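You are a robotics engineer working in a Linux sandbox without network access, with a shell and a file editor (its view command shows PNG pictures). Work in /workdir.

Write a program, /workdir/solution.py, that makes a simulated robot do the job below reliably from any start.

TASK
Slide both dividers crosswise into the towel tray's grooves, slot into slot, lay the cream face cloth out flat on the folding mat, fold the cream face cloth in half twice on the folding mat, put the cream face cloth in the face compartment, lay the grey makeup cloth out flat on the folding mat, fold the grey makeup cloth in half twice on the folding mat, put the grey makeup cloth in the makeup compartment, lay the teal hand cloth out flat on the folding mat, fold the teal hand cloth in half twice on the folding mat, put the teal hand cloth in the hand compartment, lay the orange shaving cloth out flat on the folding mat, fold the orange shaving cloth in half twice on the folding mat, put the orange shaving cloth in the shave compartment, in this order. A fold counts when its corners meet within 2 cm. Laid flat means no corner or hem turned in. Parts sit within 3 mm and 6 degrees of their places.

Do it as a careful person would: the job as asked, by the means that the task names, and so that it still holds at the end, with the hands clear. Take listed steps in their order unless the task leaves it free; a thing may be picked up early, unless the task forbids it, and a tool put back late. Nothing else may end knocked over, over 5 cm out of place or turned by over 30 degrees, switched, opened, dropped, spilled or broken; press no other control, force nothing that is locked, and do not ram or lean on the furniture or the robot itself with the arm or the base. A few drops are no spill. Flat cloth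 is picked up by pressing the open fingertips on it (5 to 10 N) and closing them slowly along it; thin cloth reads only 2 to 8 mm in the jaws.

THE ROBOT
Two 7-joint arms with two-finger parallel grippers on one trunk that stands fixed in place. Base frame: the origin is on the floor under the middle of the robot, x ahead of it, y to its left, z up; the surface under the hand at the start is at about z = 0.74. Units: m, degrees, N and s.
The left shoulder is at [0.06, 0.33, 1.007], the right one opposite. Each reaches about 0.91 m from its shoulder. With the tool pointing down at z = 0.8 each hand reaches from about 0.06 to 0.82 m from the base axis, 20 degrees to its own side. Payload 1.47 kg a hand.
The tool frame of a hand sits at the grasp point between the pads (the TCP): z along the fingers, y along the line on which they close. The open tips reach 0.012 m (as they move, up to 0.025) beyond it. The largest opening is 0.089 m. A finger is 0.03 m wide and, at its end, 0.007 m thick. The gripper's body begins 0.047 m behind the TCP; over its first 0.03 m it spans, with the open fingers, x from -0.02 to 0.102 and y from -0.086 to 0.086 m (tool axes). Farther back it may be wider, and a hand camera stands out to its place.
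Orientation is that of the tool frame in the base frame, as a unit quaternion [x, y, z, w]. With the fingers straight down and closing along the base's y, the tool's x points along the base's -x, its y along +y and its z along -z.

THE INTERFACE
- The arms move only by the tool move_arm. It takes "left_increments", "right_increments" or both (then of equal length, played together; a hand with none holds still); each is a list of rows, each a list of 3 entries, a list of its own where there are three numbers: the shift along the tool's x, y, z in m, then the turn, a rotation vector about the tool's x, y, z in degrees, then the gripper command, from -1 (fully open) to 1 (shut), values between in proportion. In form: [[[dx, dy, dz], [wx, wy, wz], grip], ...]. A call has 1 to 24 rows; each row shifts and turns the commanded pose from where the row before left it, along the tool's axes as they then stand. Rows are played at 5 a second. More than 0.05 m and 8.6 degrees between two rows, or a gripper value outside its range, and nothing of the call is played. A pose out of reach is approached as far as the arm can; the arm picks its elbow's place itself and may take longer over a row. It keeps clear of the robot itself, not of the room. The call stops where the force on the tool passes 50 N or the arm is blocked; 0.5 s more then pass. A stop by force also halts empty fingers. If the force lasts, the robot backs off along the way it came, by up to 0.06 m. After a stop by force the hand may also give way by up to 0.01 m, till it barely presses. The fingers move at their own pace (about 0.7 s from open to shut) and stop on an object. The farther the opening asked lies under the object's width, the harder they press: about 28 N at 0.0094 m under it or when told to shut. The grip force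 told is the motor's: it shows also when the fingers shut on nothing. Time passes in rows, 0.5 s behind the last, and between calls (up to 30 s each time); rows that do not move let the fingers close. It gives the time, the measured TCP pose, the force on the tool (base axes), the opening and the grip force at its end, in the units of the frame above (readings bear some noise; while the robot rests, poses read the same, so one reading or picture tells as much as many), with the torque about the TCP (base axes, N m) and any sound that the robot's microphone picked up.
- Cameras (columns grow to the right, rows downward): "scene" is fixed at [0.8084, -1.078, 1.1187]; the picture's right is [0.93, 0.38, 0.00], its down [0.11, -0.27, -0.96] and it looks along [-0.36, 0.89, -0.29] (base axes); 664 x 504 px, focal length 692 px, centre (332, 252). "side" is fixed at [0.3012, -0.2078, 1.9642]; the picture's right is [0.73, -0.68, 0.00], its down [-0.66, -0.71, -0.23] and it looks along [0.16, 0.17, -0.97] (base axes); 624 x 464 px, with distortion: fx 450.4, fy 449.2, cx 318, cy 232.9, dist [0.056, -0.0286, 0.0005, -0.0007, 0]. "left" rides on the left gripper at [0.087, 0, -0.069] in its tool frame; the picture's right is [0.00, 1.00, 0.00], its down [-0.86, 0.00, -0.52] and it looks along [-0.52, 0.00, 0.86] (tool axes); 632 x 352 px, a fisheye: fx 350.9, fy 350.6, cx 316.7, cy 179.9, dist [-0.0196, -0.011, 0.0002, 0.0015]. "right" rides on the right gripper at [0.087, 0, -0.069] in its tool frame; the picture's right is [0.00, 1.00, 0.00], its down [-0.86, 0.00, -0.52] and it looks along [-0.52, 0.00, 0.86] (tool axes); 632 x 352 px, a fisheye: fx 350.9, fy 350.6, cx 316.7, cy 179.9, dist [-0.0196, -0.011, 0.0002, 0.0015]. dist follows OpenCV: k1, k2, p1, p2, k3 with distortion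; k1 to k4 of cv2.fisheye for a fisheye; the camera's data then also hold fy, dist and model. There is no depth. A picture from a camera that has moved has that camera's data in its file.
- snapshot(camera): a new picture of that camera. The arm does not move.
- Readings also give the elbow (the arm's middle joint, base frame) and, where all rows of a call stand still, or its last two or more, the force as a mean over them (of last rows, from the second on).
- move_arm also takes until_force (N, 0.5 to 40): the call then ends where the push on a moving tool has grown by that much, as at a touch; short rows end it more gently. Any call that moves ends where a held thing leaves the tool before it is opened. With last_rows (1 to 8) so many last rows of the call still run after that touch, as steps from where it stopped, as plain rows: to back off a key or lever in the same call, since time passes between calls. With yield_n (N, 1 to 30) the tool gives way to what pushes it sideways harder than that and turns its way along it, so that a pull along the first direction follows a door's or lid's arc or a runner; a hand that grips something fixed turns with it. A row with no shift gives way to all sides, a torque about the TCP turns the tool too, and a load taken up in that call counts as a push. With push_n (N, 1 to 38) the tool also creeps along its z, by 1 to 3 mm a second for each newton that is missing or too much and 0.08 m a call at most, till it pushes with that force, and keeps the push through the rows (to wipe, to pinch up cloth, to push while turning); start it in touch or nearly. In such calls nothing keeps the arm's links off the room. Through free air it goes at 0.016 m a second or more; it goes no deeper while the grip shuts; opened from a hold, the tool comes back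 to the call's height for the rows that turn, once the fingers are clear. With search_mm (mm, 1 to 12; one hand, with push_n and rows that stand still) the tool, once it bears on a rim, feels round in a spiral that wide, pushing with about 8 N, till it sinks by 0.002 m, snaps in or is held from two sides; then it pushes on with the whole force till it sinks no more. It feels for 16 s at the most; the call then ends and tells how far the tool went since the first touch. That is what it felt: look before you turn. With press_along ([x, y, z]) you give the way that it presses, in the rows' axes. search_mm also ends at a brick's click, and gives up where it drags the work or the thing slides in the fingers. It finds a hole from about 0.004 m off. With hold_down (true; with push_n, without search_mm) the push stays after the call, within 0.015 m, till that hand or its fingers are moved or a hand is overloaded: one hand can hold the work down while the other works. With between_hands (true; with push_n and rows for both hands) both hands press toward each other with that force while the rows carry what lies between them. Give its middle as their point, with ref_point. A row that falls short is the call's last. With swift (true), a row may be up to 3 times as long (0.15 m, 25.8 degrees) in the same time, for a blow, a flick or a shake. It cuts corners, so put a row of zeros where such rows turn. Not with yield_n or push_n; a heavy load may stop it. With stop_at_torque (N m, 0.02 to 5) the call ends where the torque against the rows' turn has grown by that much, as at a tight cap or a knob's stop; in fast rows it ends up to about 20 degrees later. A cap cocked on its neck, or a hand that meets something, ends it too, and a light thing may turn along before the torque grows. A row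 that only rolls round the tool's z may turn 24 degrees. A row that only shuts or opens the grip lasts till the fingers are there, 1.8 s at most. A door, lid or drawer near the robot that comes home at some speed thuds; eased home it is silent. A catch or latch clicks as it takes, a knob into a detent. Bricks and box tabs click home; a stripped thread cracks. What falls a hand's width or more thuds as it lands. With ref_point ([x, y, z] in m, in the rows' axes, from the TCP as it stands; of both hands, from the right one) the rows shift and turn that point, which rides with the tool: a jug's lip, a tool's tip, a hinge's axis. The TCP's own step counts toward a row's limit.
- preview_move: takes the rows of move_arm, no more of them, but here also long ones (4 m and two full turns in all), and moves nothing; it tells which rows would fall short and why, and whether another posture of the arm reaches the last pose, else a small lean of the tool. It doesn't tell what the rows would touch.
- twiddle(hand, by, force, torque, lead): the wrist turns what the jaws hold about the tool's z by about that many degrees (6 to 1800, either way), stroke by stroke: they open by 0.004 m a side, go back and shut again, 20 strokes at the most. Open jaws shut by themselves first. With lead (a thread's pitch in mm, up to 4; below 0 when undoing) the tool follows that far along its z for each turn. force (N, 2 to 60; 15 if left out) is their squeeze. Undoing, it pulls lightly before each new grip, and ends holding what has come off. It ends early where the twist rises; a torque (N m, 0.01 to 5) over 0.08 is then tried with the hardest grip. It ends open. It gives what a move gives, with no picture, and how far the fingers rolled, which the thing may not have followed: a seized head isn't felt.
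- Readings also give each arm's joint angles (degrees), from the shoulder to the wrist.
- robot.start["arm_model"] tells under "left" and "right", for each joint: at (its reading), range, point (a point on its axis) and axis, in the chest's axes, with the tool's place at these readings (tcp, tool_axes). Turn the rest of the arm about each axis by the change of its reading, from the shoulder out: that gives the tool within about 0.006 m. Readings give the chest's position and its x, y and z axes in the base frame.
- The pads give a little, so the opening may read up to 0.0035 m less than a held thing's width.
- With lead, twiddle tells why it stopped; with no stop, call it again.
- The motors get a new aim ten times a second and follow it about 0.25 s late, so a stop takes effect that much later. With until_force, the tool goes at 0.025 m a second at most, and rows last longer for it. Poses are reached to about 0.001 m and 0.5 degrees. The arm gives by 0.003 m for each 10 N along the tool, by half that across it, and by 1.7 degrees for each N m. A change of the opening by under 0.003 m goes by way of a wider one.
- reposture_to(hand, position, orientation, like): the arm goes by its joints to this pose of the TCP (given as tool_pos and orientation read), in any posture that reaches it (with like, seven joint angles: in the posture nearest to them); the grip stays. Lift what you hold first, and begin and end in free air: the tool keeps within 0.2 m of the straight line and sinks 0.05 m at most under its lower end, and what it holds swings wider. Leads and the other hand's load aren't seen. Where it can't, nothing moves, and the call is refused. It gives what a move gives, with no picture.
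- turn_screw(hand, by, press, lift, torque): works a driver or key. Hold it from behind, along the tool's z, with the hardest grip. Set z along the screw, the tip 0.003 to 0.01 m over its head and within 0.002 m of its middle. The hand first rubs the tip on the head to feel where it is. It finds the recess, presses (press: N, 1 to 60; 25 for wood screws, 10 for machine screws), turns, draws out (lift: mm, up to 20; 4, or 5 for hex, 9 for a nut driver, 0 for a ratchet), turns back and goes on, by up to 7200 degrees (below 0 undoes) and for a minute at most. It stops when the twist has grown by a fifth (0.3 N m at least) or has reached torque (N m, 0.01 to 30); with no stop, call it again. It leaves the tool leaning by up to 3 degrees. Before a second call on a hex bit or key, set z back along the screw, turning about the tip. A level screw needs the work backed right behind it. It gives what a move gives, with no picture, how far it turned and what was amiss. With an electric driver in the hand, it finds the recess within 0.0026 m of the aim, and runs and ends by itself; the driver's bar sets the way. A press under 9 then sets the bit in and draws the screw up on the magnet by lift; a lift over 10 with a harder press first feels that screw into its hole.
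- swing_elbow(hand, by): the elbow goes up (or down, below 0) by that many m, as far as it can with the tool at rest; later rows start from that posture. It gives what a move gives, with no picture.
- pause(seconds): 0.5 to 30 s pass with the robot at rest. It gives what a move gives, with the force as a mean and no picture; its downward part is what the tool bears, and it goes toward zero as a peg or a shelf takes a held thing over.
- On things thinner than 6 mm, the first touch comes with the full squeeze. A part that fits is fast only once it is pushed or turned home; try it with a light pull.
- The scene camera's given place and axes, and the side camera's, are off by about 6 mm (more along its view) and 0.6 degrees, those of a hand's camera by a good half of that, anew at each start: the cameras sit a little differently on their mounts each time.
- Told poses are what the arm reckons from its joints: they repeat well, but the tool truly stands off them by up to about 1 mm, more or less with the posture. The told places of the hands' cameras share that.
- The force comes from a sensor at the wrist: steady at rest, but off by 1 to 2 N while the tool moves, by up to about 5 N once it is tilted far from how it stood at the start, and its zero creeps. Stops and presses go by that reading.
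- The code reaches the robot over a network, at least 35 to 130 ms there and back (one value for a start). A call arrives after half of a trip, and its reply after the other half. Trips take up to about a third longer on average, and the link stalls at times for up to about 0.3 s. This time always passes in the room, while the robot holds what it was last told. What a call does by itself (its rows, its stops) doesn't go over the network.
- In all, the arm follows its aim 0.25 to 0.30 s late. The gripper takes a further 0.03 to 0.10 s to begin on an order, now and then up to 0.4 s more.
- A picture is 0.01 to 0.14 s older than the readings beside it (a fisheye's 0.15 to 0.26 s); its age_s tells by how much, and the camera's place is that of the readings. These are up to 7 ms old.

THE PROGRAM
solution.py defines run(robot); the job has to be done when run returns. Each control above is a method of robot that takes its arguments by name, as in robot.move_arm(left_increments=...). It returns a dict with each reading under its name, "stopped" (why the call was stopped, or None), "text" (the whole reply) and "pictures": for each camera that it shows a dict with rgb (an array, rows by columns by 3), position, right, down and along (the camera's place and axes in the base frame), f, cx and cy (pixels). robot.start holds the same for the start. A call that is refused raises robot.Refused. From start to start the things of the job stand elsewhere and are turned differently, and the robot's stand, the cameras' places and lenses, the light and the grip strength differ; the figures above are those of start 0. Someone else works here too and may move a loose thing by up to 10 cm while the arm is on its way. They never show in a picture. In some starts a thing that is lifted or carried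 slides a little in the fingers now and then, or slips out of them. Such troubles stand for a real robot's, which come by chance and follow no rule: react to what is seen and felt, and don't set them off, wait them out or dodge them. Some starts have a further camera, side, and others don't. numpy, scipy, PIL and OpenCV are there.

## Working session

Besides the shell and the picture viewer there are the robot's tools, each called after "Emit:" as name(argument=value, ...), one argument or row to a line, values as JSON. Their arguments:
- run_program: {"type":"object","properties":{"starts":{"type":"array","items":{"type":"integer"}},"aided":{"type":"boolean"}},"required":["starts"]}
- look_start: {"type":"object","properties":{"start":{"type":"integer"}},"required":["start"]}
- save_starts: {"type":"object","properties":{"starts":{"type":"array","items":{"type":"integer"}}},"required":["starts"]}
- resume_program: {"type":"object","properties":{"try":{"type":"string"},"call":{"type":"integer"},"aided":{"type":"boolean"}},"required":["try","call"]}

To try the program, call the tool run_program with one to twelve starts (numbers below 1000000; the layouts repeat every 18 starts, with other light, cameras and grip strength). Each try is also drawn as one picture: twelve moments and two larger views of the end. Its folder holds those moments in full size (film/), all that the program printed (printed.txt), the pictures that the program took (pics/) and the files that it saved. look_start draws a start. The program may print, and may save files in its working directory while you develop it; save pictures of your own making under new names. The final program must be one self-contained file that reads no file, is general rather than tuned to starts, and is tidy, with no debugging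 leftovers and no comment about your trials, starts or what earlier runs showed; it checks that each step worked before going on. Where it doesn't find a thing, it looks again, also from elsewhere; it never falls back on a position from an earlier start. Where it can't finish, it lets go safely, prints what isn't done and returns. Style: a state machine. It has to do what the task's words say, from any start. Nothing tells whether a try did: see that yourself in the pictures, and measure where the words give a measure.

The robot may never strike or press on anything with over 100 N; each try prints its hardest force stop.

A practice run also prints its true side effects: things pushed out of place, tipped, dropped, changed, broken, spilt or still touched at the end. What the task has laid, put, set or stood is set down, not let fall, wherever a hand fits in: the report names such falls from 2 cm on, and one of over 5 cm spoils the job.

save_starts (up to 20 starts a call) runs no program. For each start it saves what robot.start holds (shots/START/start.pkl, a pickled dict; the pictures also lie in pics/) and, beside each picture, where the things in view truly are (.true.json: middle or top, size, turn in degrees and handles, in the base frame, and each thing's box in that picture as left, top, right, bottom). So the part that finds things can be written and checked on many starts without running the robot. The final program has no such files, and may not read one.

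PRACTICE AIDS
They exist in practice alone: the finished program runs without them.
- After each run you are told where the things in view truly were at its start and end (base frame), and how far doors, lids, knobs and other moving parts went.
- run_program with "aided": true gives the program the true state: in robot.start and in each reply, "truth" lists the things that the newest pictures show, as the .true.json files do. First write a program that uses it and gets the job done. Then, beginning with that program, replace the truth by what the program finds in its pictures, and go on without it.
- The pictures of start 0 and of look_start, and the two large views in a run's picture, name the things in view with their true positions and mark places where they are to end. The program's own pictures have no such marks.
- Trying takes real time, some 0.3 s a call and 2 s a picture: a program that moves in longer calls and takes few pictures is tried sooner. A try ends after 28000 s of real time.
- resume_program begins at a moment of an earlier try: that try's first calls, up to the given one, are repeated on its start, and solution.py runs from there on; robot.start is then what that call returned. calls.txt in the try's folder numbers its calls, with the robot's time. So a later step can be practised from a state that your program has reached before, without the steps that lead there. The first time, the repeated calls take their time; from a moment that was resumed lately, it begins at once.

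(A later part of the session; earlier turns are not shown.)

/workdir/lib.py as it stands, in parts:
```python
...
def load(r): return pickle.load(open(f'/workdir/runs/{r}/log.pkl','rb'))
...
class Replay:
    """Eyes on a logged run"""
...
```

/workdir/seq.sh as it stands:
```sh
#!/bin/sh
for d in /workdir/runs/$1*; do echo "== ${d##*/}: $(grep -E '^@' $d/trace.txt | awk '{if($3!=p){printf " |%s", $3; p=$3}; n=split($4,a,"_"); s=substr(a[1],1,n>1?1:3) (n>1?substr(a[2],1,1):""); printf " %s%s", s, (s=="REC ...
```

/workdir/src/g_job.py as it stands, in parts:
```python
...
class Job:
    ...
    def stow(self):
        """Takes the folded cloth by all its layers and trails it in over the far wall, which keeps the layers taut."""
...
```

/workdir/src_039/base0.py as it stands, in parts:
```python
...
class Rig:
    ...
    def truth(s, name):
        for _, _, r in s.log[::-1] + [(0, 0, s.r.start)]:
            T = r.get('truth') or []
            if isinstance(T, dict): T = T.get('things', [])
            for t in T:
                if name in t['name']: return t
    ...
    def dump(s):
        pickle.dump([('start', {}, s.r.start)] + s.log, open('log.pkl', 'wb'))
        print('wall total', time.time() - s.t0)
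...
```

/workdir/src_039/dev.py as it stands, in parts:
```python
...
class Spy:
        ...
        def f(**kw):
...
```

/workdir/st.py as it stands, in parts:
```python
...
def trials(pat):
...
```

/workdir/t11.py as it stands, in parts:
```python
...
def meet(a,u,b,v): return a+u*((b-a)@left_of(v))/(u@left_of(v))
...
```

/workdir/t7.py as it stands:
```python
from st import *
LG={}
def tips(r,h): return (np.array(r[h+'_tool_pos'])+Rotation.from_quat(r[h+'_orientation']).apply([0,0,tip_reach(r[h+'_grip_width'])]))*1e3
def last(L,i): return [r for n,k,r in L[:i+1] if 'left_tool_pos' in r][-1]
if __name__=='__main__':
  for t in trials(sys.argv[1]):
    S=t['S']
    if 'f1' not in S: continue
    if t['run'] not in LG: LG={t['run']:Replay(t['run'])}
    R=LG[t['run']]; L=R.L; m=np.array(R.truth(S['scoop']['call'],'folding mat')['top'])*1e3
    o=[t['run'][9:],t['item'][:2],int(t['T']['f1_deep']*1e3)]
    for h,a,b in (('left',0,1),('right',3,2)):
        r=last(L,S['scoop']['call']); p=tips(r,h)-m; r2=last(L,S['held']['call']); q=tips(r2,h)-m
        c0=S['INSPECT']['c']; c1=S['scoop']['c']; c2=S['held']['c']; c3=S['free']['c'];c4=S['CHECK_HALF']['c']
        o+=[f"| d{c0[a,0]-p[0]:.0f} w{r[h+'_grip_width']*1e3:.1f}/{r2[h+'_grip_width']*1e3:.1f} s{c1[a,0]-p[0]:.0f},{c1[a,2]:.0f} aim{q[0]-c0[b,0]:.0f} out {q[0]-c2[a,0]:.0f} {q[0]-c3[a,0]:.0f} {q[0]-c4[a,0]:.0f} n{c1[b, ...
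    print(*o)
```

Emit:
run_program(
  starts=[3161,3167,3158,3151,3153,3160],
  aided=true,
)

```text
start 3161: the program ran to its end; ended at 1249 s after 573 calls; force stops 0; side effects: none; picture: runs/040_start3161/film.png
truly, at the start (base frame, m): short tray divider middle [0.645, -0.27, 0.766], turned -90.0 degrees; long tray divider middle [0.685, -0.27, 0.766], turned -90.0 degrees; cream face cloth middle [0.336, 0.432, 0.759], its own corners [[0.27, 0.365, 0.743], [0.356, 0.397, 0.742], [0.433, 0.41, 0.745], [0.274, 0.548, 0.75]], 36% lying open; folding mat top [0.365, 0.15, 0.743], turned -90.0 degrees; face compartment top [0.34, -0.155, 0.745], turned -90.0 degrees; grey makeup cloth middle [0.648, 0.498, 0.76], its own corners [[0.701, 0.423, 0.743], [0.687, 0.515, 0.743], [0.69, 0.585, 0.748], [0.531, 0.451, 0.749]], 37% lying open; makeup compartment top [0.34, -0.325, 0.745], turned -90.0 degrees; teal hand cloth middle [0.633, 0.289, 0.762], its own corners [[0.635, 0.364, 0.746], [0.694, 0.279, 0.743], [0.502, 0.245, 0.749], [0.71, 0.31, 0.77]], 25% lying open; hand compartment top [0.521, -0.155, 0.745], turned -90.0 degrees; orange shaving cloth middle [0.596, 0.04, 0.759], its own corners [[0.535, 0.119, 0.743], [0.551, 0.024, 0.743], [0.55, -0.051, 0.745], [0.722, 0.082, 0.749]], 39% lying open; shave compartment top [0.521, -0.325, 0.745], turned -90.0 degrees; bamboo towel tray middle [0.43, -0.24, 0.76], turned -90.0 degrees
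truly, at the end (base frame, m): short tray divider middle [0.433, -0.248, 0.767], turned -90.0 degrees; long tray divider middle [0.433, -0.247, 0.767], turned 0.0 degrees; cream face cloth middle [0.336, -0.172, 0.757], its own corners [[0.279, -0.105, 0.76], [0.278, -0.104, 0.751], [0.274, -0.113, 0.748], [0.278, -0.117, 0.765]], 27% lying open; folding mat top [0.365, 0.15, 0.743], turned -90.0 degrees; face compartment top [0.342, -0.163, 0.745], turned -90.0 degrees; grey makeup cloth middle [0.341, -0.342, 0.757], its own corners [[0.278, -0.278, 0.759], [0.279, -0.29, 0.768], [0.277, -0.291, 0.748], [0.276, -0.277, 0.753]], 27% lying open; makeup compartment top [0.343, -0.334, 0.745], turned -90.0 degrees; teal hand cloth middle [0.519, -0.165, 0.757], its own corners [[0.463, -0.108, 0.768], [0.47, -0.098, 0.748], [0.469, -0.09, 0.754], [0.463, -0.094, 0.758]], 27% lying open; hand compartment top [0.523, -0.162, 0.745], turned -90.0 degrees; orange shaving cloth middle [0.514, -0.338, 0.757], its own corners [[0.457, -0.282, 0.764], [0.458, -0.269, 0.759], [0.463, -0.266, 0.753], [0.455, -0.278, 0.748]], 27% lying open; shave compartment top [0.524, -0.333, 0.745], turned -90.0 degrees; bamboo towel tray middle [0.433, -0.248, 0.76], turned -90.0 degrees
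Done: the dividers sit and the four cloths are stowed.
wall 2343 began 01:13:37

start 3167: the program ran to its end; ended at 760 s after 363 calls; force stops 0; side effects: none; picture: runs/040_start3167/film.png
truly, at the start (base frame, m): short tray divider middle [0.645, -0.27, 0.766], turned -90.0 degrees; long tray divider middle [0.685, -0.27, 0.766], turned -90.0 degrees; cream face cloth middle [0.328, 0.457, 0.759], its own corners [[0.256, 0.397, 0.743], [0.353, 0.396, 0.744], [0.414, 0.408, 0.743], [0.281, 0.578, 0.748]], 38% lying open; folding mat top [0.365, 0.15, 0.743], turned -90.0 degrees; face compartment top [0.339, -0.155, 0.745], turned -90.0 degrees; grey makeup cloth middle [0.654, 0.494, 0.759], its own corners [[0.708, 0.42, 0.743], [0.692, 0.505, 0.743], [0.701, 0.58, 0.744], [0.535, 0.443, 0.748]], 37% lying open; makeup compartment top [0.339, -0.326, 0.745], turned -90.0 degrees; teal hand cloth middle [0.624, 0.282, 0.758], its own corners [[0.636, 0.38, 0.751], [0.672, 0.273, 0.743], [0.487, 0.241, 0.746], [0.71, 0.195, 0.746]], 41% lying open; hand compartment top [0.52, -0.155, 0.745], turned -90.0 degrees; orange shaving cloth middle [0.596, 0.047, 0.76], its own corners [[0.536, 0.106, 0.744], [0.554, 0.032, 0.743], [0.553, -0.046, 0.746], [0.723, 0.087, 0.748]], 37% lying open; shave compartment top [0.52, -0.326, 0.745], turned -90.0 degrees; bamboo towel tray middle [0.43, -0.24, 0.76], turned -90.0 degrees
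truly, at the end (base frame, m): short tray divider middle [0.439, -0.246, 0.767], turned -90.0 degrees; long tray divider middle [0.439, -0.245, 0.767], turned 0.0 degrees; cream face cloth middle [0.344, -0.166, 0.757], its own corners [[0.286, -0.098, 0.759], [0.286, -0.108, 0.767], [0.287, -0.107, 0.748], [0.289, -0.093, 0.754]], 27% lying open; folding mat top [0.365, 0.15, 0.743], turned -90.0 degrees; face compartment top [0.348, -0.161, 0.745], turned -90.0 degrees; grey makeup cloth middle [0.35, -0.339, 0.757], its own corners [[0.288, -0.272, 0.754], [0.286, -0.285, 0.765], [0.29, -0.288, 0.748], [0.295, -0.271, 0.75]], 28% lying open; makeup compartment top [0.349, -0.332, 0.745], turned -90.0 degrees; teal hand cloth middle [0.522, -0.164, 0.758], its own corners [[0.469, -0.097, 0.753], [0.469, -0.09, 0.759], [0.464, -0.106, 0.767], [0.466, -0.103, 0.748]], 26% lying open; hand compartment top [0.529, -0.16, 0.745], turned -90.0 degrees; orange shaving cloth middle [0.52, -0.335, 0.757], its own corners [[0.464, -0.277, 0.764], [0.464, -0.263, 0.76], [0.47, -0.263, 0.752], [0.462, -0.275, 0.748]], 27% lying open; shave compartment top [0.53, -0.331, 0.745], turned -90.0 degrees; bamboo towel tray middle [0.439, -0.246, 0.76], turned -90.0 degrees
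Done: the dividers sit and the four cloths are stowed.
wall 1316 began 01:13:38

start 3158: the program ran to its end; ended at 781 s after 364 calls; force stops 0; side effects: none; picture: runs/040_start3158/film.png
truly, at the start (base frame, m): short tray divider middle [0.745, -0.37, 0.766], turned -90.0 degrees; long tray divider middle [0.785, -0.37, 0.766], turned -90.0 degrees; cream face cloth middle [0.424, 0.329, 0.76], its own corners [[0.344, 0.283, 0.743], [0.433, 0.289, 0.743], [0.507, 0.273, 0.743], [0.39, 0.455, 0.749]], 38% lying open; folding mat top [0.465, 0.05, 0.743], turned -90.0 degrees; face compartment top [0.439, -0.255, 0.745], turned -90.0 degrees; grey makeup cloth middle [0.754, 0.41, 0.76], its own corners [[0.81, 0.337, 0.743], [0.792, 0.43, 0.742], [0.795, 0.499, 0.746], [0.633, 0.362, 0.749]], 37% lying open; makeup compartment top [0.439, -0.426, 0.745], turned -90.0 degrees; teal hand cloth middle [0.738, 0.182, 0.764], its own corners [[0.815, 0.28, 0.745], [0.811, 0.2, 0.743], [0.629, 0.15, 0.743], [0.691, 0.246, 0.743]], 26% lying open; hand compartment top [0.62, -0.255, 0.745], turned -90.0 degrees; orange shaving cloth middle [0.696, -0.061, 0.759], its own corners [[0.635, 0.019, 0.743], [0.651, -0.076, 0.743], [0.65, -0.151, 0.745], [0.822, -0.018, 0.749]], 39% lying open; shave compartment top [0.62, -0.426, 0.745], turned -90.0 degrees; bamboo towel tray middle [0.53, -0.34, 0.76], turned -90.0 degrees
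truly, at the end (base frame, m): short tray divider middle [0.536, -0.346, 0.767], turned -90.0 degrees; long tray divider middle [0.535, -0.346, 0.767], turned 0.0 degrees; cream face cloth middle [0.435, -0.267, 0.757], its own corners [[0.378, -0.212, 0.765], [0.377, -0.2, 0.76], [0.378, -0.198, 0.753], [0.377, -0.207, 0.748]], 27% lying open; folding mat top [0.465, 0.05, 0.743], turned -90.0 degrees; face compartment top [0.445, -0.26, 0.745], turned -90.0 degrees; grey makeup cloth middle [0.435, -0.438, 0.757], its own corners [[0.371, -0.382, 0.748], [0.376, -0.367, 0.751], [0.377, -0.372, 0.758], [0.379, -0.381, 0.767]], 27% lying open; makeup compartment top [0.445, -0.431, 0.745], turned -90.0 degrees; teal hand cloth middle [0.617, -0.265, 0.757], its own corners [[0.556, -0.195, 0.754], [0.565, -0.195, 0.759], [0.566, -0.207, 0.768], [0.552, -0.207, 0.748]], 28% lying open; hand compartment top [0.626, -0.26, 0.745], turned -90.0 degrees; orange shaving cloth middle [0.611, -0.44, 0.757], its own corners [[0.552, -0.375, 0.76], [0.557, -0.367, 0.752], [0.552, -0.379, 0.748], [0.554, -0.385, 0.765]], 26% lying open; shave compartment top [0.626, -0.431, 0.745], turned -90.0 degrees; bamboo towel tray middle [0.535, -0.346, 0.76], turned -90.0 degrees
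Done: the dividers sit and the four cloths are stowed.
wall 1353 began 01:13:33

start 3151: the program ran to its end; ended at 1306 s after 612 calls; force stops 1, the hardest at 50 N; side effects: none; picture: runs/040_start3151/film.png
truly, at the start (base frame, m): short tray divider middle [0.645, -0.32, 0.766], turned -90.0 degrees; long tray divider middle [0.685, -0.32, 0.766], turned -90.0 degrees; cream face cloth middle [0.315, 0.419, 0.76], its own corners [[0.241, 0.363, 0.743], [0.325, 0.382, 0.743], [0.4, 0.372, 0.75], [0.267, 0.539, 0.749]], 37% lying open; folding mat top [0.365, 0.1, 0.743], turned -90.0 degrees; face compartment top [0.339, -0.205, 0.745], turned -90.0 degrees; grey makeup cloth middle [0.6, 0.478, 0.76], its own corners [[0.653, 0.403, 0.743], [0.637, 0.493, 0.743], [0.637, 0.569, 0.744], [0.485, 0.431, 0.748]], 37% lying open; makeup compartment top [0.339, -0.376, 0.745], turned -90.0 degrees; teal hand cloth middle [0.65, 0.234, 0.757], its own corners [[0.654, 0.325, 0.743], [0.709, 0.24, 0.743], [0.524, 0.165, 0.744], [0.746, 0.166, 0.744]], 38% lying open; hand compartment top [0.52, -0.205, 0.745], turned -90.0 degrees; orange shaving cloth middle [0.621, -0.004, 0.759], its own corners [[0.566, 0.079, 0.743], [0.588, -0.021, 0.742], [0.585, -0.096, 0.746], [0.741, 0.049, 0.747]], 37% lying open; shave compartment top [0.52, -0.376, 0.745], turned -90.0 degrees; bamboo towel tray middle [0.43, -0.29, 0.76], turned -90.0 degrees
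truly, at the end (base frame, m): short tray divider middle [0.437, -0.298, 0.767], turned -90.0 degrees; long tray divider middle [0.437, -0.298, 0.767], turned 0.0 degrees; cream face cloth middle [0.34, -0.217, 0.757], its own corners [[0.289, -0.147, 0.752], [0.28, -0.159, 0.748], [0.285, -0.159, 0.765], [0.283, -0.149, 0.76]], 27% lying open; folding mat top [0.365, 0.1, 0.743], turned -90.0 degrees; face compartment top [0.346, -0.213, 0.745], turned -90.0 degrees; grey makeup cloth middle [0.353, -0.391, 0.758], its own corners [[0.302, -0.318, 0.753], [0.298, -0.317, 0.757], [0.296, -0.332, 0.765], [0.308, -0.328, 0.748]], 27% lying open; makeup compartment top [0.346, -0.384, 0.745], turned -90.0 degrees; teal hand cloth middle [0.526, -0.219, 0.757], its own corners [[0.469, -0.151, 0.752], [0.464, -0.16, 0.748], [0.477, -0.161, 0.769], [0.465, -0.151, 0.758]], 27% lying open; hand compartment top [0.527, -0.213, 0.745], turned -90.0 degrees; orange shaving cloth middle [0.521, -0.39, 0.757], its own corners [[0.463, -0.324, 0.759], [0.469, -0.319, 0.751], [0.464, -0.33, 0.748], [0.463, -0.333, 0.765]], 27% lying open; shave compartment top [0.527, -0.384, 0.745], turned -90.0 degrees; bamboo towel tray middle [0.436, -0.298, 0.76], turned -90.0 degrees
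Not done: orange - dev limit
wall 2395 began 01:13:39

start 3153: the program ran to its end; ended at 885 s after 426 calls; force stops 0; side effects: none; picture: runs/040_start3153/film.png
truly, at the start (base frame, m): short tray divider middle [0.645, -0.42, 0.766], turned -90.0 degrees; long tray divider middle [0.685, -0.42, 0.766], turned -90.0 degrees; cream face cloth middle [0.333, 0.323, 0.76], its own corners [[0.261, 0.267, 0.743], [0.354, 0.254, 0.744], [0.418, 0.27, 0.743], [0.292, 0.444, 0.748]], 37% lying open; folding mat top [0.365, 0.0, 0.743], turned -90.0 degrees; face compartment top [0.339, -0.305, 0.745], turned -90.0 degrees; grey makeup cloth middle [0.664, 0.337, 0.76], its own corners [[0.716, 0.264, 0.743], [0.734, 0.365, 0.744], [0.717, 0.422, 0.743], [0.546, 0.297, 0.748]], 36% lying open; makeup compartment top [0.339, -0.476, 0.745], turned -90.0 degrees; teal hand cloth middle [0.641, 0.128, 0.759], its own corners [[0.639, 0.209, 0.75], [0.695, 0.124, 0.743], [0.509, 0.09, 0.747], [0.723, 0.044, 0.746]], 37% lying open; hand compartment top [0.52, -0.305, 0.745], turned -90.0 degrees; orange shaving cloth middle [0.596, -0.111, 0.759], its own corners [[0.535, -0.031, 0.743], [0.551, -0.126, 0.743], [0.55, -0.201, 0.745], [0.722, -0.068, 0.749]], 39% lying open; shave compartment top [0.52, -0.476, 0.745], turned -90.0 degrees; bamboo towel tray middle [0.43, -0.39, 0.76], turned -90.0 degrees
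truly, at the end (base frame, m): short tray divider middle [0.438, -0.396, 0.767], turned -90.0 degrees; long tray divider middle [0.438, -0.395, 0.767], turned 0.0 degrees; cream face cloth middle [0.334, -0.314, 0.758], its own corners [[0.278, -0.256, 0.764], [0.278, -0.243, 0.758], [0.282, -0.246, 0.753], [0.277, -0.255, 0.748]], 26% lying open; folding mat top [0.365, 0.0, 0.743], turned -90.0 degrees; face compartment top [0.347, -0.31, 0.745], turned -90.0 degrees; grey makeup cloth middle [0.34, -0.486, 0.757], its own corners [[0.286, -0.428, 0.764], [0.289, -0.413, 0.759], [0.278, -0.422, 0.752], [0.275, -0.432, 0.748]], 28% lying open; makeup compartment top [0.348, -0.481, 0.745], turned -90.0 degrees; teal hand cloth middle [0.519, -0.314, 0.757], its own corners [[0.46, -0.248, 0.754], [0.468, -0.242, 0.758], [0.467, -0.254, 0.766], [0.456, -0.258, 0.748]], 27% lying open; hand compartment top [0.528, -0.31, 0.745], turned -90.0 degrees; orange shaving cloth middle [0.522, -0.483, 0.757], its own corners [[0.464, -0.416, 0.76], [0.459, -0.417, 0.751], [0.458, -0.427, 0.748], [0.463, -0.43, 0.766]], 27% lying open; shave compartment top [0.529, -0.481, 0.745], turned -90.0 degrees; bamboo towel tray middle [0.438, -0.396, 0.76], turned -90.0 degrees
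Done: the dividers sit and the four cloths are stowed.
wall 1564 began 01:13:41

start 3160: the program ran to its end; ended at 1156 s after 546 calls; force stops 0; side effects: none; picture: runs/040_start3160/film.png
truly, at the start (base frame, m): short tray divider middle [0.695, -0.47, 0.766], turned -90.0 degrees; long tray divider middle [0.735, -0.47, 0.766], turned -90.0 degrees; cream face cloth middle [0.39, 0.271, 0.76], its own corners [[0.324, 0.208, 0.745], [0.406, 0.234, 0.743], [0.486, 0.24, 0.744], [0.332, 0.389, 0.75]], 36% lying open; folding mat top [0.415, -0.05, 0.743], turned -90.0 degrees; face compartment top [0.389, -0.355, 0.745], turned -90.0 degrees; grey makeup cloth middle [0.688, 0.335, 0.759], its own corners [[0.761, 0.271, 0.743], [0.722, 0.358, 0.742], [0.709, 0.426, 0.747], [0.578, 0.26, 0.748]], 36% lying open; makeup compartment top [0.389, -0.526, 0.745], turned -90.0 degrees; teal hand cloth middle [0.686, 0.085, 0.759], its own corners [[0.694, 0.181, 0.758], [0.75, 0.092, 0.743], [0.549, 0.059, 0.747], [0.768, 0.001, 0.746]], 39% lying open; hand compartment top [0.57, -0.355, 0.745], turned -90.0 degrees; orange shaving cloth middle [0.649, -0.137, 0.759], its own corners [[0.595, -0.063, 0.743], [0.577, -0.164, 0.744], [0.587, -0.221, 0.743], [0.771, -0.101, 0.748]], 38% lying open; shave compartment top [0.57, -0.526, 0.745], turned -90.0 degrees; bamboo towel tray middle [0.48, -0.44, 0.76], turned -90.0 degrees
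truly, at the end (base frame, m): short tray divider middle [0.486, -0.447, 0.767], turned -90.0 degrees; long tray divider middle [0.486, -0.446, 0.767], turned 0.0 degrees; cream face cloth middle [0.4, -0.367, 0.757], its own corners [[0.338, -0.3, 0.753], [0.337, -0.311, 0.762], [0.355, -0.306, 0.748], [0.344, -0.295, 0.75]], 27% lying open; folding mat top [0.415, -0.05, 0.743], turned -90.0 degrees; face compartment top [0.395, -0.362, 0.745], turned -90.0 degrees; grey makeup cloth middle [0.392, -0.537, 0.757], its own corners [[0.342, -0.471, 0.748], [0.341, -0.479, 0.766], [0.334, -0.469, 0.759], [0.338, -0.462, 0.751]], 27% lying open; makeup compartment top [0.396, -0.533, 0.745], turned -90.0 degrees; teal hand cloth middle [0.573, -0.364, 0.757], its own corners [[0.522, -0.29, 0.754], [0.516, -0.292, 0.759], [0.523, -0.304, 0.769], [0.519, -0.301, 0.748]], 26% lying open; hand compartment top [0.576, -0.361, 0.745], turned -90.0 degrees; orange shaving cloth middle [0.575, -0.537, 0.757], its own corners [[0.515, -0.481, 0.748], [0.512, -0.485, 0.765], [0.512, -0.47, 0.757], [0.516, -0.469, 0.751]], 27% lying open; shave compartment top [0.577, -0.532, 0.745], turned -90.0 degrees; bamboo towel tray middle [0.486, -0.447, 0.76], turned -90.0 degrees
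Done: the dividers sit and the four cloths are stowed.
wall 2008 began 01:13:41
```

```bash
cd /workdir && cat > sq.sh <<'E'
#!/bin/sh
cd /workdir; ./seq.sh $1 | sed 's/ NI//g; s/FO CH FA CQ STO CS/OK/g; s/CM FC DO OU INS/~/g; s/ SPR INS/ s/g; s/TD ID SD/ok/g; s/== ..._start//'
grep -HoE "^#[0-9]+ .*(would meet [a-z' ]*|leant on[a-z0-9N, ]*|blocked[a-z (]*|passed its limit[a-z0-9 ]*|hand out of reach)" runs/$1*/trace.txt | sed -E 's/runs\/(...)_start(....)\/trace.txt:(#[0-9]+).*(would meet.*|leant on.*|blocked.*|passed its.*|hand out of reach)/\2 \3 \4/' | head -20
E
chmod +x sq.sh; ./sq.sh 040; python st.py 040 f2 STOW | cut -c1-160
```

```text
3151:  |short SUR ok |long ok |cream ~ s FO CH FA CQ UNF OU INS SPR REC@131 INS s DO OU INS s OK |grey ~ s s s OK |teal ~ s FO CH FA CQ UNF OU INS s s FO CH FA CQ UNF OU INS DO OU INS SPR REC@417 INS s s OK |orange ~ s s FO CH FA CQ UNF OU INS s s s s SLI INS FO CH FA CQ STO
3153:  |short SUR ok |long ok |cream ~ s OK |grey ~ s OK |teal ~ s OK |orange ~ s s OK UNF OU INS SPR REC@350 INS s DO OU INS s OK |REVIEW ->
3158:  |short SUR SUR ok |long ok |cream ~ s OK |grey ~ s FO CH FA CQ UNF OU INS s OK |teal CM FC DO REC@246 FC DO OU INS s OK |orange ~ s OK |REVIEW ->
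3160:  |short SUR SUR ok |long ok |cream CM ~ s FO CH UNF OU INS s s DO OU INS s OK |grey ~ s s OK |teal ~ s OK |orange ~ s s FO CH UNF OU INS s s s OK UNF OU INS s s OK |REVIEW ->
3161:  |short SUR ok |long ok |cream ~ s s OK UNF OU INS DO OU INS DO OU INS s s DO OU INS s FO CH UNF OU INS s s OK |grey ~ s FO CH UNF OU INS s s OK UNF OU INS s OK |teal ~ s s OK |orange ~ s OK |REVIEW ->
3167:  |short SUR ok |long ok |cream CM ~ s FO INS s OK |grey CM ~ s s OK |teal ~ s OK |orange ~ s OK |REVIEW ->
3151 #34 passed its limit at 50 
{}
3151 cr  1:(-2,7,11)(-14,12,11) f:(-4,3)(-16,-5)(-6,-17)=20/26h36 INSPECT
3151 cr  1:(11,8,6)(-6,11,5) f:(10,9)(3,4)(4,-1)=13/19h39 S:(9,12)(3,10)(5,0)=15/18h41 
3151 gr  1:(2,10,10)(-10,14,13) f:(1,9)(-5,8)(3,-2)=13/21h35 S:(-6,10)(-10,11)(-12,-4)=15/21h39 
3151 te  1:(1,9,10)(-8,10,8) f:(1,9)(-6,1)(-1,-7)=16/27h33 INSPECT
3151 te  1:(7,11,9)(-7,12,6) f:(6,8)(-2,1)(3,-3)=11/23h36 INSPECT
3151 te  1:(3,11,3)(-18,15,11) f:(3,8)(-6,5)(8,-2)=16/24h42 S:(5,9)(1,9)(13,-1)=16/25h44 
3151 or  1:(-3,10,4)(-8,11,6) f:(-2,9)(-6,2)(-2,-6)=15/24h30 INSPECT
3151 or  1:(2,9,5)(-6,11,2) f:(3,10)(-6,2)(-3,-3)=14/19h28 S:(5,11)(-1,6)(-1,-3)=15/21h32 
3153 cr  1:(0,10,6)(-7,10,9) f:(0,9)(-10,8)(-6,-1)=13/20h40 S:(5,9)(1,12)(1,-1)=13/16h44 
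3153 gr  1:(0,10,6)(-8,12,9) f:(0,8)(-7,9)(-4,0)=11/18h41 S:(3,10)(14,19)(11,4)=24/26h40 
3153 te  1:(0,7,8)(-12,11,8) f:(0,6)(-8,5)(-2,-2)=9/22h34 S:(4,10)(12,16)(11,4)=20/22h36 
3153 or  1:(-1,9,5)(-8,9,6) f:(-1,7)(-8,11)(-5,0)=14/20h41 S:(5,10)(8,16)(6,0)=18/20h42 INSPECT
3153 or  1:(-2,9,5)(-5,9,5) f:(-1,8)(-9,5)(-7,-5)=14/20h29 S:(1,10)(6,11)(5,-3)=14/20h30 
3158 cr  1:(0,5,6)(-6,6,8) f:(-1,6)(-8,2)(-6,-7)=14/20h41 S:(1,9)(0,7)(1,-5)=14/18h42 
3158 gr  1:(1,12,5)(-6,13,11) f:(1,11)(-8,-1)(-3,-5)=16/23h41 INSPECT
3158 gr  1:(-3,10,7)(-5,10,9) f:(-2,9)(-9,1)(-5,-5)=14/22h39 S:(5,15)(6,10)(8,1)=16/21h39 
3158 te  1:(0,9,7)(-10,11,10) f:(-1,8)(-9,1)(-2,-6)=14/23h35 S:(4,12)(13,12)(14,0)=18/24h34 
3158 or  1:(-2,9,6)(-8,11,3) f:(-2,10)(-9,0)(-4,-5)=15/20h27 S:(5,12)(0,4)(2,-6)=18/22h34 
3160 cr  1:(0,10,5)(-17,12,6) INSPECT
3160 cr  1:(-1,11,9)(-6,9,11) f:(-1,12)(-8,5)(-4,-1)=13/21h37 S:(-11,11)(-17,6)(-18,-5)=19/23h38 
3160 gr  1:(-5,9,4)(-11,11,8) f:(-4,10)(-11,2)(-3,-4)=14/20h33 S:(-4,9)(-8,2)(-1,-8)=17/23h34 
3160 te  1:(1,10,9)(-12,11,10) f:(1,10)(-8,7)(0,-1)=11/22h34 S:(3,11)(-3,9)(4,-3)=14/22h37 
3160 or  1:(-2,11,8)(-17,14,4) INSPECT
3160 or  1:(-15,7,12)(-11,11,10) f:(-16,9)(-18,5)(-12,-8)=19/26h37 S:(-20,8)(-18,8)(-21,-15)=26/32h38 INSPECT
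3160 or  1:(-4,7,6)(-10,10,10) f:(-4,7)(-11,4)(-3,-5)=12/22h33 S:(1,12)(-3,11)(-3,-4)=16/22h34 
3161 cr  1:(6,10,6)(-1,9,7) f:(5,8)(0,3)(-2,-4)=14/18h41 S:(8,7)(5,5)(-3,-8)=19/21h43 INSPECT
3161 cr  1:(0,8,6)(-19,13,-1) INSPECT
3161 cr  1:(3,10,5)(-8,11,5) f:(4,8)(-3,4)(2,-4)=12/19h30 S:(4,9)(5,8)(4,-4)=13/19h31 
3161 gr  1:(2,11,8)(-21,17,6) INSPECT
3161 gr  1:(-1,10,4)(-8,11,4) f:(-1,10)(-10,-3)(-4,-6)=16/20h29 S:(2,13)(-6,1)(-4,-6)=20/24h34 INSPECT
3161 gr  1:(0,6,14)(-14,10,12) f:(-1,7)(-11,0)(0,-6)=13/23h39 S:(-1,14)(1,13)(2,1)=14/20h38 
3161 te  1:(-1,10,7)(-10,11,10) f:(-1,10)(-8,7)(-2,-4)=14/23h35 S:(-1,8)(-7,4)(-7,-10)=19/24h37 
3161 or  1:(0,6,7)(-4,8,8) f:(0,7)(-9,2)(-7,-7)=16/21h41 S:(8,12)(3,9)(2,-4)=17/20h43 
3167 cr  INSPECT
3167 cr  1:(-4,9,13)(-4,13,12) f:(-4,11)(-10,4)(-7,-3)=14/23h39 S:(2,14)(-1,9)(-1,-1)=15/20h38 
3167 gr  1:(6,8,12)(-1,9,12) f:(5,9)(-5,5)(-4,-4)=16/24h40 S:(5,17)(-2,16)(-4,3)=18/22h39 
3167 te  1:(2,7,11)(-5,7,9) f:(1,5)(-8,8)(-7,-5)=13/25h38 S:(3,6)(3,13)(-2,-3)=17/19h39 
3167 or  1:(0,7,7)(-11,10,3) f:(1,9)(-10,7)(-4,-3)=13/18h40 S:(8,12)(2,12)(2,-2)=15/19h43 
```

```bash
cd /workdir; cat > t32.py <<'E'
from t7 import *
rows=[]
for pat in sys.argv[1:]:
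  for t in trials(pat):
    S=t['S']
    if 'STOW' not in S or 'laid' not in S: continue
    if t['run'] not in LG: LG={t['run']:Replay(t['run'])}
    R=LG[t['run']]; L=R.L; m=np.array(R.truth(S['scoop']['call'],'folding mat')['top'])*1e3
    sc=[k for k in S if k.startswith('scoop')][-1]; he=[k for k in S if k.startswith('held')][-1]; o=[1,0,3,2]
    rs=[last(L,S[k]['call']) for k in (sc,'hang',he)]; P=[tips(r,'right')-m for r in rs]
    c0=S['f2']['c'][o]; c4=S['STOW']['c'][o]; d=(c4-c4[0])-(c0-c0[0])
    mid0=np.array(S['f2']['mid'])*1e3-m; mid4=np.array(S['STOW']['mid'])*1e3-m
    rows.append(dict(run=t['run'],item=t['item'],call=S['STOW']['call'],lean=t['T'].get('st_lean',27),depth=P[0][0]-c0[0,0],w=[r['right_grip_width']*1e3 for r in rs],c0=c0-P[0],sc=S[sc]['c'][o]-P[0],hang=S['hang']['c'][o]-P[1],held=S[he]['c'][o]-P[2],end=c4-P[2],d=d,mid0=mid0-P[0],mid4=mid4-P[2],h=S['f2']['top']*1e3))
pickle.dump(rows,open('v/stow.pkl','wb'))
for r in sorted(rows,key=lambda r:r['d'][2,0]):
    if r['lean']<20: continue
    print(r['run'][11:],r['item'][:2],f"d{r['depth']:.0f} w{r['w'][0]:.1f}",'hang',f(r['hang'][:,0]),'held',f(r['held'][:,0]),f(r['held'][:,2]),'shift',f((r['end']-r['c0'])[:,0]),'mid',f((r['mid4']-r['mid0'])[:2]),'dx',f(r['d'][1:,0]),'dy',f(r['d'][1:,1]))
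E
python t32.py 039 040
```

```text
46 cr d51 w15.7 hang (-91,-36,-27,-14) held (13,-37,-16,2) (-23,18,27,33) shift (64,-5,-5,-10) mid (2,-7) dx (-69,-69,-74) dy (90,91,85)
60 cr d46 w14.8 hang (-24,-21,-24,-17) held (-27,-20,-17,-2) (2,25,32,38) shift (13,3,4,-1) mid (1,-1) dx (-10,-9,-14) dy (-1,1,-4)
51 gr d45 w15.2 hang (-25,-30,-28,-13) held (-28,-19,-11,5) (3,25,29,32) shift (10,3,5,-5) mid (-1,-0) dx (-7,-5,-15) dy (1,3,-2)
51 cr d53 w18.0 hang (-38,-28,-23,-13) held (-39,-20,-9,3) (9,25,33,34) shift (-9,-10,-9,-8) mid (-11,1) dx (-1,-0,1) dy (3,6,1)
60 or d46 w15.2 hang (-15,-27,-27,7) held (-15,-26,-23,39) (14,20,26,48) shift (5,1,5,-4) mid (-3,0) dx (-4,-0,-9) dy (-1,3,-7)
61 te d47 w15.2 hang (-33,-36,-36,-23) held (-32,-30,-27,-5) (8,21,26,36) shift (-1,-1,0,-6) mid (-5,2) dx (0,1,-5) dy (-2,-3,-6)
45 te d46 w14.0 hang (-34,-25,-27,-15) held (-26,-20,-11,2) (20,24,36,37) shift (-5,-6,-3,0) mid (-4,-1) dx (-1,2,5) dy (2,4,2)
60 gr d49 w14.4 hang (-32,-35,-28,24) held (-35,-34,-21,36) (6,12,24,40) shift (1,1,4,3) mid (-5,2) dx (0,3,2) dy (-1,0,-4)
67 gr d50 w15.1 hang (-26,-17,-22,-16) held (-33,-12,-16,2) (5,21,23,35) shift (-4,-4,-1,-4) mid (-3,-2) dx (0,3,0) dy (8,11,7)
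61 gr d47 w15.6 hang (-30,-22,-26,-16) held (-24,-18,-18,-1) (22,24,27,37) shift (-9,-6,-5,-9) mid (-6,1) dx (3,4,-0) dy (3,4,-0)
60 te d47 w14.8 hang (-39,-39,-39,5) held (-29,-30,-29,35) (16,22,26,37) shift (-2,-0,3,2) mid (-4,0) dx (2,5,4) dy (1,2,-2)
51 or d48 w17.6 hang (-26,-20,-21,-16) held (-37,-15,-10,-1) (11,25,29,35) shift (-12,-10,-7,-10) mid (-9,1) dx (2,5,2) dy (1,4,0)
61 cr d47 w14.3 hang (-42,-31,-27,-19) held (-38,-19,-15,-2) (-15,23,32,38) shift (6,9,11,5) mid (1,2) dx (3,5,-1) dy (-1,2,-4)
43 gr d46 w14.7 hang (-29,-31,-32,-14) held (-39,-20,-21,4) (-16,30,33,40) shift (-5,-6,2,-1) mid (-5,-2) dx (-1,7,4) dy (1,7,4)
45 cr d47 w16.0 hang (-36,-28,-26,-15) held (-43,-24,-14,0) (-5,20,31,32) shift (-4,-0,3,1) mid (-5,-4) dx (4,7,5) dy (3,6,3)
51 te d51 w16.0 hang (-39,-35,-35,8) held (-34,-30,-25,34) (19,25,34,37) shift (-6,-4,1,-1) mid (-4,-0) dx (2,7,5) dy (1,4,1)
43 cr d60 w15.6 hang (-37,-31,-23,-18) held (-42,-20,-10,1) (15,31,33,40) shift (-8,-8,-1,-4) mid (-6,-0) dx (0,7,4) dy (6,8,5)
60 or d48 w14.8 hang (-14,-22,-23,-7) held (-19,-18,-17,15) (14,20,26,37) shift (-7,-2,1,-7) mid (-3,0) dx (5,8,0) dy (5,7,1)
61 cr d53 w18.0 hang (-28,-21,-27,-18) held (-31,-12,-15,-2) (19,17,23,34) shift (-10,-10,-2,-8) mid (-8,-1) dx (0,8,2) dy (1,4,-0)
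58 cr d50 w16.3 hang (-35,-26,-22,-14) held (-37,-21,-14,0) (13,33,36,36) shift (-10,-8,-2,-3) mid (-9,-1) dx (2,8,7) dy (3,5,2)
67 cr d53 w16.0 hang (-32,-30,-27,-17) held (-33,-27,-19,-0) (17,30,31,40) shift (-6,0,3,0) mid (-6,-1) dx (6,9,6) dy (3,5,2)
44 or d46 w13.7 hang (-22,-17,-16,-10) held (-26,-16,-8,5) (9,28,40,44) shift (-9,-3,-0,1) mid (-7,-1) dx (6,9,10) dy (5,8,5)
58 or d53 w16.7 hang (-28,-15,-25,-20) held (-33,-18,-19,-5) (14,22,26,33) shift (-13,-6,-4,-7) mid (-12,-1) dx (7,9,6) dy (2,4,-1)
67 te d49 w16.3 hang (-35,-31,-31,-22) held (-26,-23,-18,-7) (24,20,30,35) shift (-9,-7,2,-4) mid (-11,1) dx (2,11,5) dy (1,5,2)
42 cr d49 w16.3 hang (-31,-31,-31,-18) held (-36,-24,-20,-5) (8,31,36,38) shift (-5,-0,6,1) mid (-6,-0) dx (5,11,6) dy (2,7,3)
53 cr d51 w15.7 hang (-31,-29,-26,-15) held (-32,-28,-12,2) (11,22,33,37) shift (-12,-7,-1,-5) mid (-11,0) dx (5,11,7) dy (0,4,0)
46 cr d48 w16.7 hang (-22,-26,-19,-15) held (-24,-22,-10,3) (7,24,27,35) shift (-19,-14,-8,-10) mid (-10,-0) dx (5,11,9) dy (4,6,1)
61 gr d48 w15.2 hang (-20,-25,-26,-13) held (-31,-20,-15,15) (4,28,32,45) shift (-9,-9,3,-7) mid (-2,-3) dx (0,12,2) dy (7,13,7)
61 or d51 w16.7 hang (-31,-28,-24,-17) held (-32,-26,-11,-1) (19,27,34,37) shift (-11,-3,1,-2) mid (-8,2) dx (8,12,9) dy (5,7,3)
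67 or d51 w16.0 hang (-31,-29,-31,-20) held (-31,-27,-19,-5) (15,23,35,36) shift (-10,-3,2,-4) mid (-8,-1) dx (7,12,6) dy (3,5,1)
44 te d54 w16.4 hang (-28,-24,-25,-14) held (-33,-23,-9,4) (15,27,33,36) shift (-13,-8,-1,-3) mid (-8,-1) dx (5,12,10) dy (4,7,2)
45 or d54 w16.4 hang (-27,-31,-32,-20) held (-25,-24,-21,-2) (12,25,29,37) shift (-17,-15,-4,-7) mid (-9,0) dx (2,13,10) dy (4,8,4)
44 gr d54 w16.4 hang (-24,-21,-24,-16) held (-28,-21,-15,3) (9,20,28,34) shift (-11,-5,3,-4) mid (-9,-1) dx (6,14,7) dy (3,6,1)
46 gr d53 w16.4 hang (-35,-33,-31,-21) held (-35,-28,-19,-4) (9,24,33,38) shift (-5,-0,9,4) mid (-4,-2) dx (5,14,9) dy (2,6,3)
53 or d52 w15.9 hang (-20,-21,-23,-17) held (-29,-22,-16,-4) (9,20,28,35) shift (-14,-12,1,-2) mid (-8,-1) dx (2,15,12) dy (2,6,2)
58 gr d50 w16.3 hang (-23,-25,-20,-16) held (-27,-27,-12,-1) (12,22,28,35) shift (-16,-9,-1,-3) mid (-7,-1) dx (7,15,13) dy (6,9,6)
53 or d48 w17.3 hang (-28,-26,-22,-11) held (-30,-25,3,10) (9,27,45,42) shift (-14,-8,2,-3) mid (-8,-1) dx (6,16,11) dy (3,5,0)
53 te d51 w16.5 hang (-26,-28,-27,-15) held (-31,-26,-12,4) (8,20,32,37) shift (-14,-10,6,-1) mid (-8,-1) dx (4,20,13) dy (4,11,6)
53 gr d51 w16.7 hang (-33,-31,-25,-15) held (-23,-21,-11,2) (26,31,37,37) shift (-16,-13,5,-1) mid (-8,-2) dx (3,21,15) dy (2,10,4)
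58 te d50 w16.0 hang (-22,-23,-24,22) held (-25,-16,-13,48) (14,23,30,40) shift (-18,-13,4,-2) mid (-8,1) dx (5,22,16) dy (4,11,6)
```

```bash
cd /workdir && cp v/stow.pkl v/stow_new.pkl; python t32.py 034 036 038 >/dev/null; python - <<'E'
from st import *
rows=pickle.load(open('v/stow.pkl','rb'))+pickle.load(open('v/stow_new.pkl','rb')); pickle.dump(rows,open('v/stow_all.pkl','wb'))
for run in ('034','036','038','039','040'):
    R=[r for r in rows if r['run'][:3]==run and np.abs(r['d'][:,:2]).max()<40]
    for lo,hi in ((0,13.5),(13.5,14.7),(14.7,15.8),(15.8,30)):
        Q=[r for r in R if lo<=r['w'][0]<hi]
        if Q:
            d=np.array([r['d'][1:,0] for r in Q]); y=np.array([r['d'][1:,1] for r in Q])
            print(run,(lo,hi),len(Q),'depth',round(np.mean([r['depth'] for r in Q])),'off',round(np.mean([r['c0'][0,1] for r in Q])),'dx',f(d.mean(0)),f(d.std(0)),'dy',f(y.mean(0)),f(y.std(0)))
E
diff <(sed -n '/def stow/,/return State/p' src_034/g_job.py) <(sed -n '/def stow/,/return State.CHECK_STOWED/p' src/g_job.py); grep -n "^T = " -A4 src_034/g_job.py; sed -n '/def scoop/,/def let_go/p' src_034/g_job.py
```

```text
034 (0, 13.5) 7 depth 42 off 47 dx (-1,2,-2) (5,6,7) dy (2,3,1) (4,4,4)
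034 (13.5, 14.7) 6 depth 46 off 49 dx (-2,1,-3) (2,3,2) dy (2,4,0) (1,2,2)
034 (14.7, 15.8) 6 depth 49 off 45 dx (-5,-1,-3) (4,7,6) dy (1,3,-0) (3,3,4)
034 (15.8, 30) 5 depth 48 off 49 dx (3,8,3) (3,5,4) dy (4,6,3) (3,3,3)
036 (13.5, 14.7) 2 depth 47 off 55 dx (-2,3,0) (2,3,3) dy (-0,3,2) (1,1,2)
036 (14.7, 15.8) 5 depth 48 off 56 dx (-3,-0,-4) (7,10,11) dy (1,3,-2) (2,4,4)
036 (15.8, 30) 7 depth 52 off 56 dx (1,9,5) (3,4,5) dy (3,6,2) (1,2,2)
038 (0, 13.5) 3 depth 41 off 58 dx (-6,-5,-9) (11,15,17) dy (4,5,3) (2,3,2)
038 (13.5, 14.7) 10 depth 45 off 60 dx (2,7,3) (4,5,6) dy (1,4,0) (3,3,4)
038 (14.7, 15.8) 4 depth 47 off 61 dx (2,11,9) (1,2,2) dy (2,6,2) (0,1,1)
038 (15.8, 30) 3 depth 46 off 60 dx (3,8,4) (3,2,2) dy (4,7,4) (1,1,0)
039 (13.5, 14.7) 5 depth 49 off 60 dx (0,4,4) (3,4,5) dy (2,6,3) (4,4,4)
039 (14.7, 15.8) 7 depth 50 off 60 dx (-0,6,2) (2,3,4) dy (2,6,2) (2,2,3)
039 (15.8, 30) 9 depth 51 off 61 dx (5,12,8) (1,2,2) dy (3,7,3) (1,1,1)
040 (13.5, 14.7) 2 depth 48 off 61 dx (2,4,0) (2,1,2) dy (-1,1,-4) (0,1,0)
040 (14.7, 15.8) 10 depth 47 off 60 dx (-1,3,-3) (5,6,7) dy (2,4,-1) (3,4,5)
040 (15.8, 30) 16 depth 51 off 60 dx (4,12,8) (3,6,5) dy (3,6,2) (1,2,2)
2,8c2,4
<         """Takes the folded cloth by all its layers and lays it into its compartment."""
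<         self.look_at_tray(0, left=self.aside("left"))
<         middle = self.tray.at(self.quarters[COMPARTMENTS[self.item]] * (self.tray.half / 2 - 0.0028))
<         self.transfer(middle, self.tray.yaw)
<         view = self.look_at_tray(0)
<         self.see_cloth([view], middle)
<         return self.next_item()
---
>         """Takes the folded cloth by all its layers and trails it in over the far wall, which keeps the layers taut."""
>         def over(way, z, lean=0.0, **pace):
>             return dict(right=pose(place + way * direction(yaw), FLOOR_Z + z, yaw + 87, 0, -lean * direction(yaw)), **pace)
10,16c6,15
<     def transfer(self, middle, yaw):
<         hands = self.hands
<         far_left, near_left, near_right, far_right = self.corners
<         ahead = unit(far_left + far_right - near_left - near_right)
<         self.scoop({"right": (near_left + T["st_off"] * unit(near_right - near_left), heading(ahead) + 90)}, ahead,
<                    T["st_deep"], T["st_step"])
<         held = hands.at["right"]
---
>         hands, ahead = self.hands, self.frame.axes[0]
>         self.look_at_tray(60, left=self.aside("left"))
>         edge = self.cloth.border(self.frame.at(0, -0.06), -ahead)
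>         if distance(edge, self.arms["left"].shoulder) < 0.27:
>             hands.reposture("left", self.aside("left"), swing=48)  # turns the left shoulder away from the right wrist
>         depth = STOW_DEPTH + np.clip(-self.frame.local(edge)[0], 0.001, 0.009)
>         if not self.scoop({"right": (edge, self.frame.yaw + 90)}, ahead, depth, 0.0095, 0.0122):
>             return State.CHECK_QUARTER
>         held, yaw = hands.at["right"], wrap(self.tray.yaw, 90)
>         place = Slab(self.compartment(self.item).centre, yaw, (0, 0), 0).at(self.frame.local(held[:2]) + (-0.057, 0.055))
18,29c17
<                       for way, z in ((0.014, 0.036), (0.06, 0.09), (0.06, 0.17))])
<         self.lay_in(middle, wrap(yaw, 90), Slab(self.corners.mean(0), heading(ahead), (0, 0), 0).local(held[:2]))
< 
<     def lay_in(self, middle, yaw, grip):
<         """Trails the hanging cloth in over the compartment's far wall, which keeps its layers taut."""
<         ahead = direction(yaw)
<         place = Slab(middle + T["st_fwd"] * ahead, yaw, (0, 0), 0).at(grip)
< 
<         def over(way, z, **pace):
<             return dict(right=pose(place + way * ahead, FLOOR_Z + z, yaw + 90 + T["st_turn"], 0), **pace)
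< 
<         self.hands.carry(over(0.125, 0.17, step=0.04))
---
>                       for way, z in ((0.014, 0.036), (0.06, 0.09), (0.06, 0.17))], over(0.125, 0.17, step=0.04))
31c19,20
<         self.hands.carry(*[over(*stage, step=0.02) for stage in ((0.125, 0.10), (0.05, 0.07), (0.02, 0.05), (0, T["st_z"]))])
---
>         hands.carry(*[over(*stage, step=0.02)
>                       for stage in ((0.125, 0.10), (0.05, 0.07), (0.02, 0.05, STOW_LEAN / 2), (0, 0.026, STOW_LEAN))])
33c22
<         self.let_go(["right"], -ahead, 0.055, 0.0)
---
>         self.let_go(["right"], -direction(yaw), 0.055, 0.0)
35,39c24
<         self.smooth({"right": place}, -ahead, 5, 0.055)
<         self.note("smoothed")
< 
<     def review(self):
<         return State.DONE
---
>         return State.CHECK_STOWED
3:T = dict(do_w=0.05, do_in=0.036, ou_w=0.045, sp_w=0.032, sp_in=0.028, f1_in=0.035, f1_left=0.009, f1_on=0.008, f1_deep=0.03, f1_step=0.003, f_z=0.004,
4-         f1_w=0.026, rel_up=0.004, sm_back=0.05, sm_h=0.0045,
5-         f2_from_open=0.06, f2_on=0.009, f2_deep=0.03,
6-         st_off=0.055, st_deep=0.062, st_step=0.0095, st_fwd=0.002, st_turn=-3, st_z=0.026)
7-
    def scoop(self, edges, inward, depth, thickness):
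        """Takes all layers at an edge: one fingertip presses on them while the other closes in from the mat.

        edges maps each hand to its place on the edge and its azimuth."""
        def closing(share, **pace):
            width = (depth + 0.006) * share
            gap = max(width, 1.7 * thickness)
            lean = inward * np.degrees(np.arcsin(thickness / (gap + 0.007)))
            return dict({hand: pose(edge + inward * (depth - gap / 2), MAT_Z + thickness / 2 + 0.004, az, width, lean)
                         for hand, (edge, az) in edges.items()}, **pace)

        hands = self.hands
        hands.travel(**{hand: self.aside(hand) for hand in HANDS} | closing(1))
        hands.move(closing(1, rows=4), *map(closing, np.linspace(0.88, 0, 8)), closing(0, rows=3), push_n=7)
        self.note("scoop", *[hands.width(hand) for hand in edges])
        if not all(hands.holds(hand) for hand in edges):
            raise Interrupted

    def let_go(self, holding, outward, width=0.02, sweep=0.035):
```

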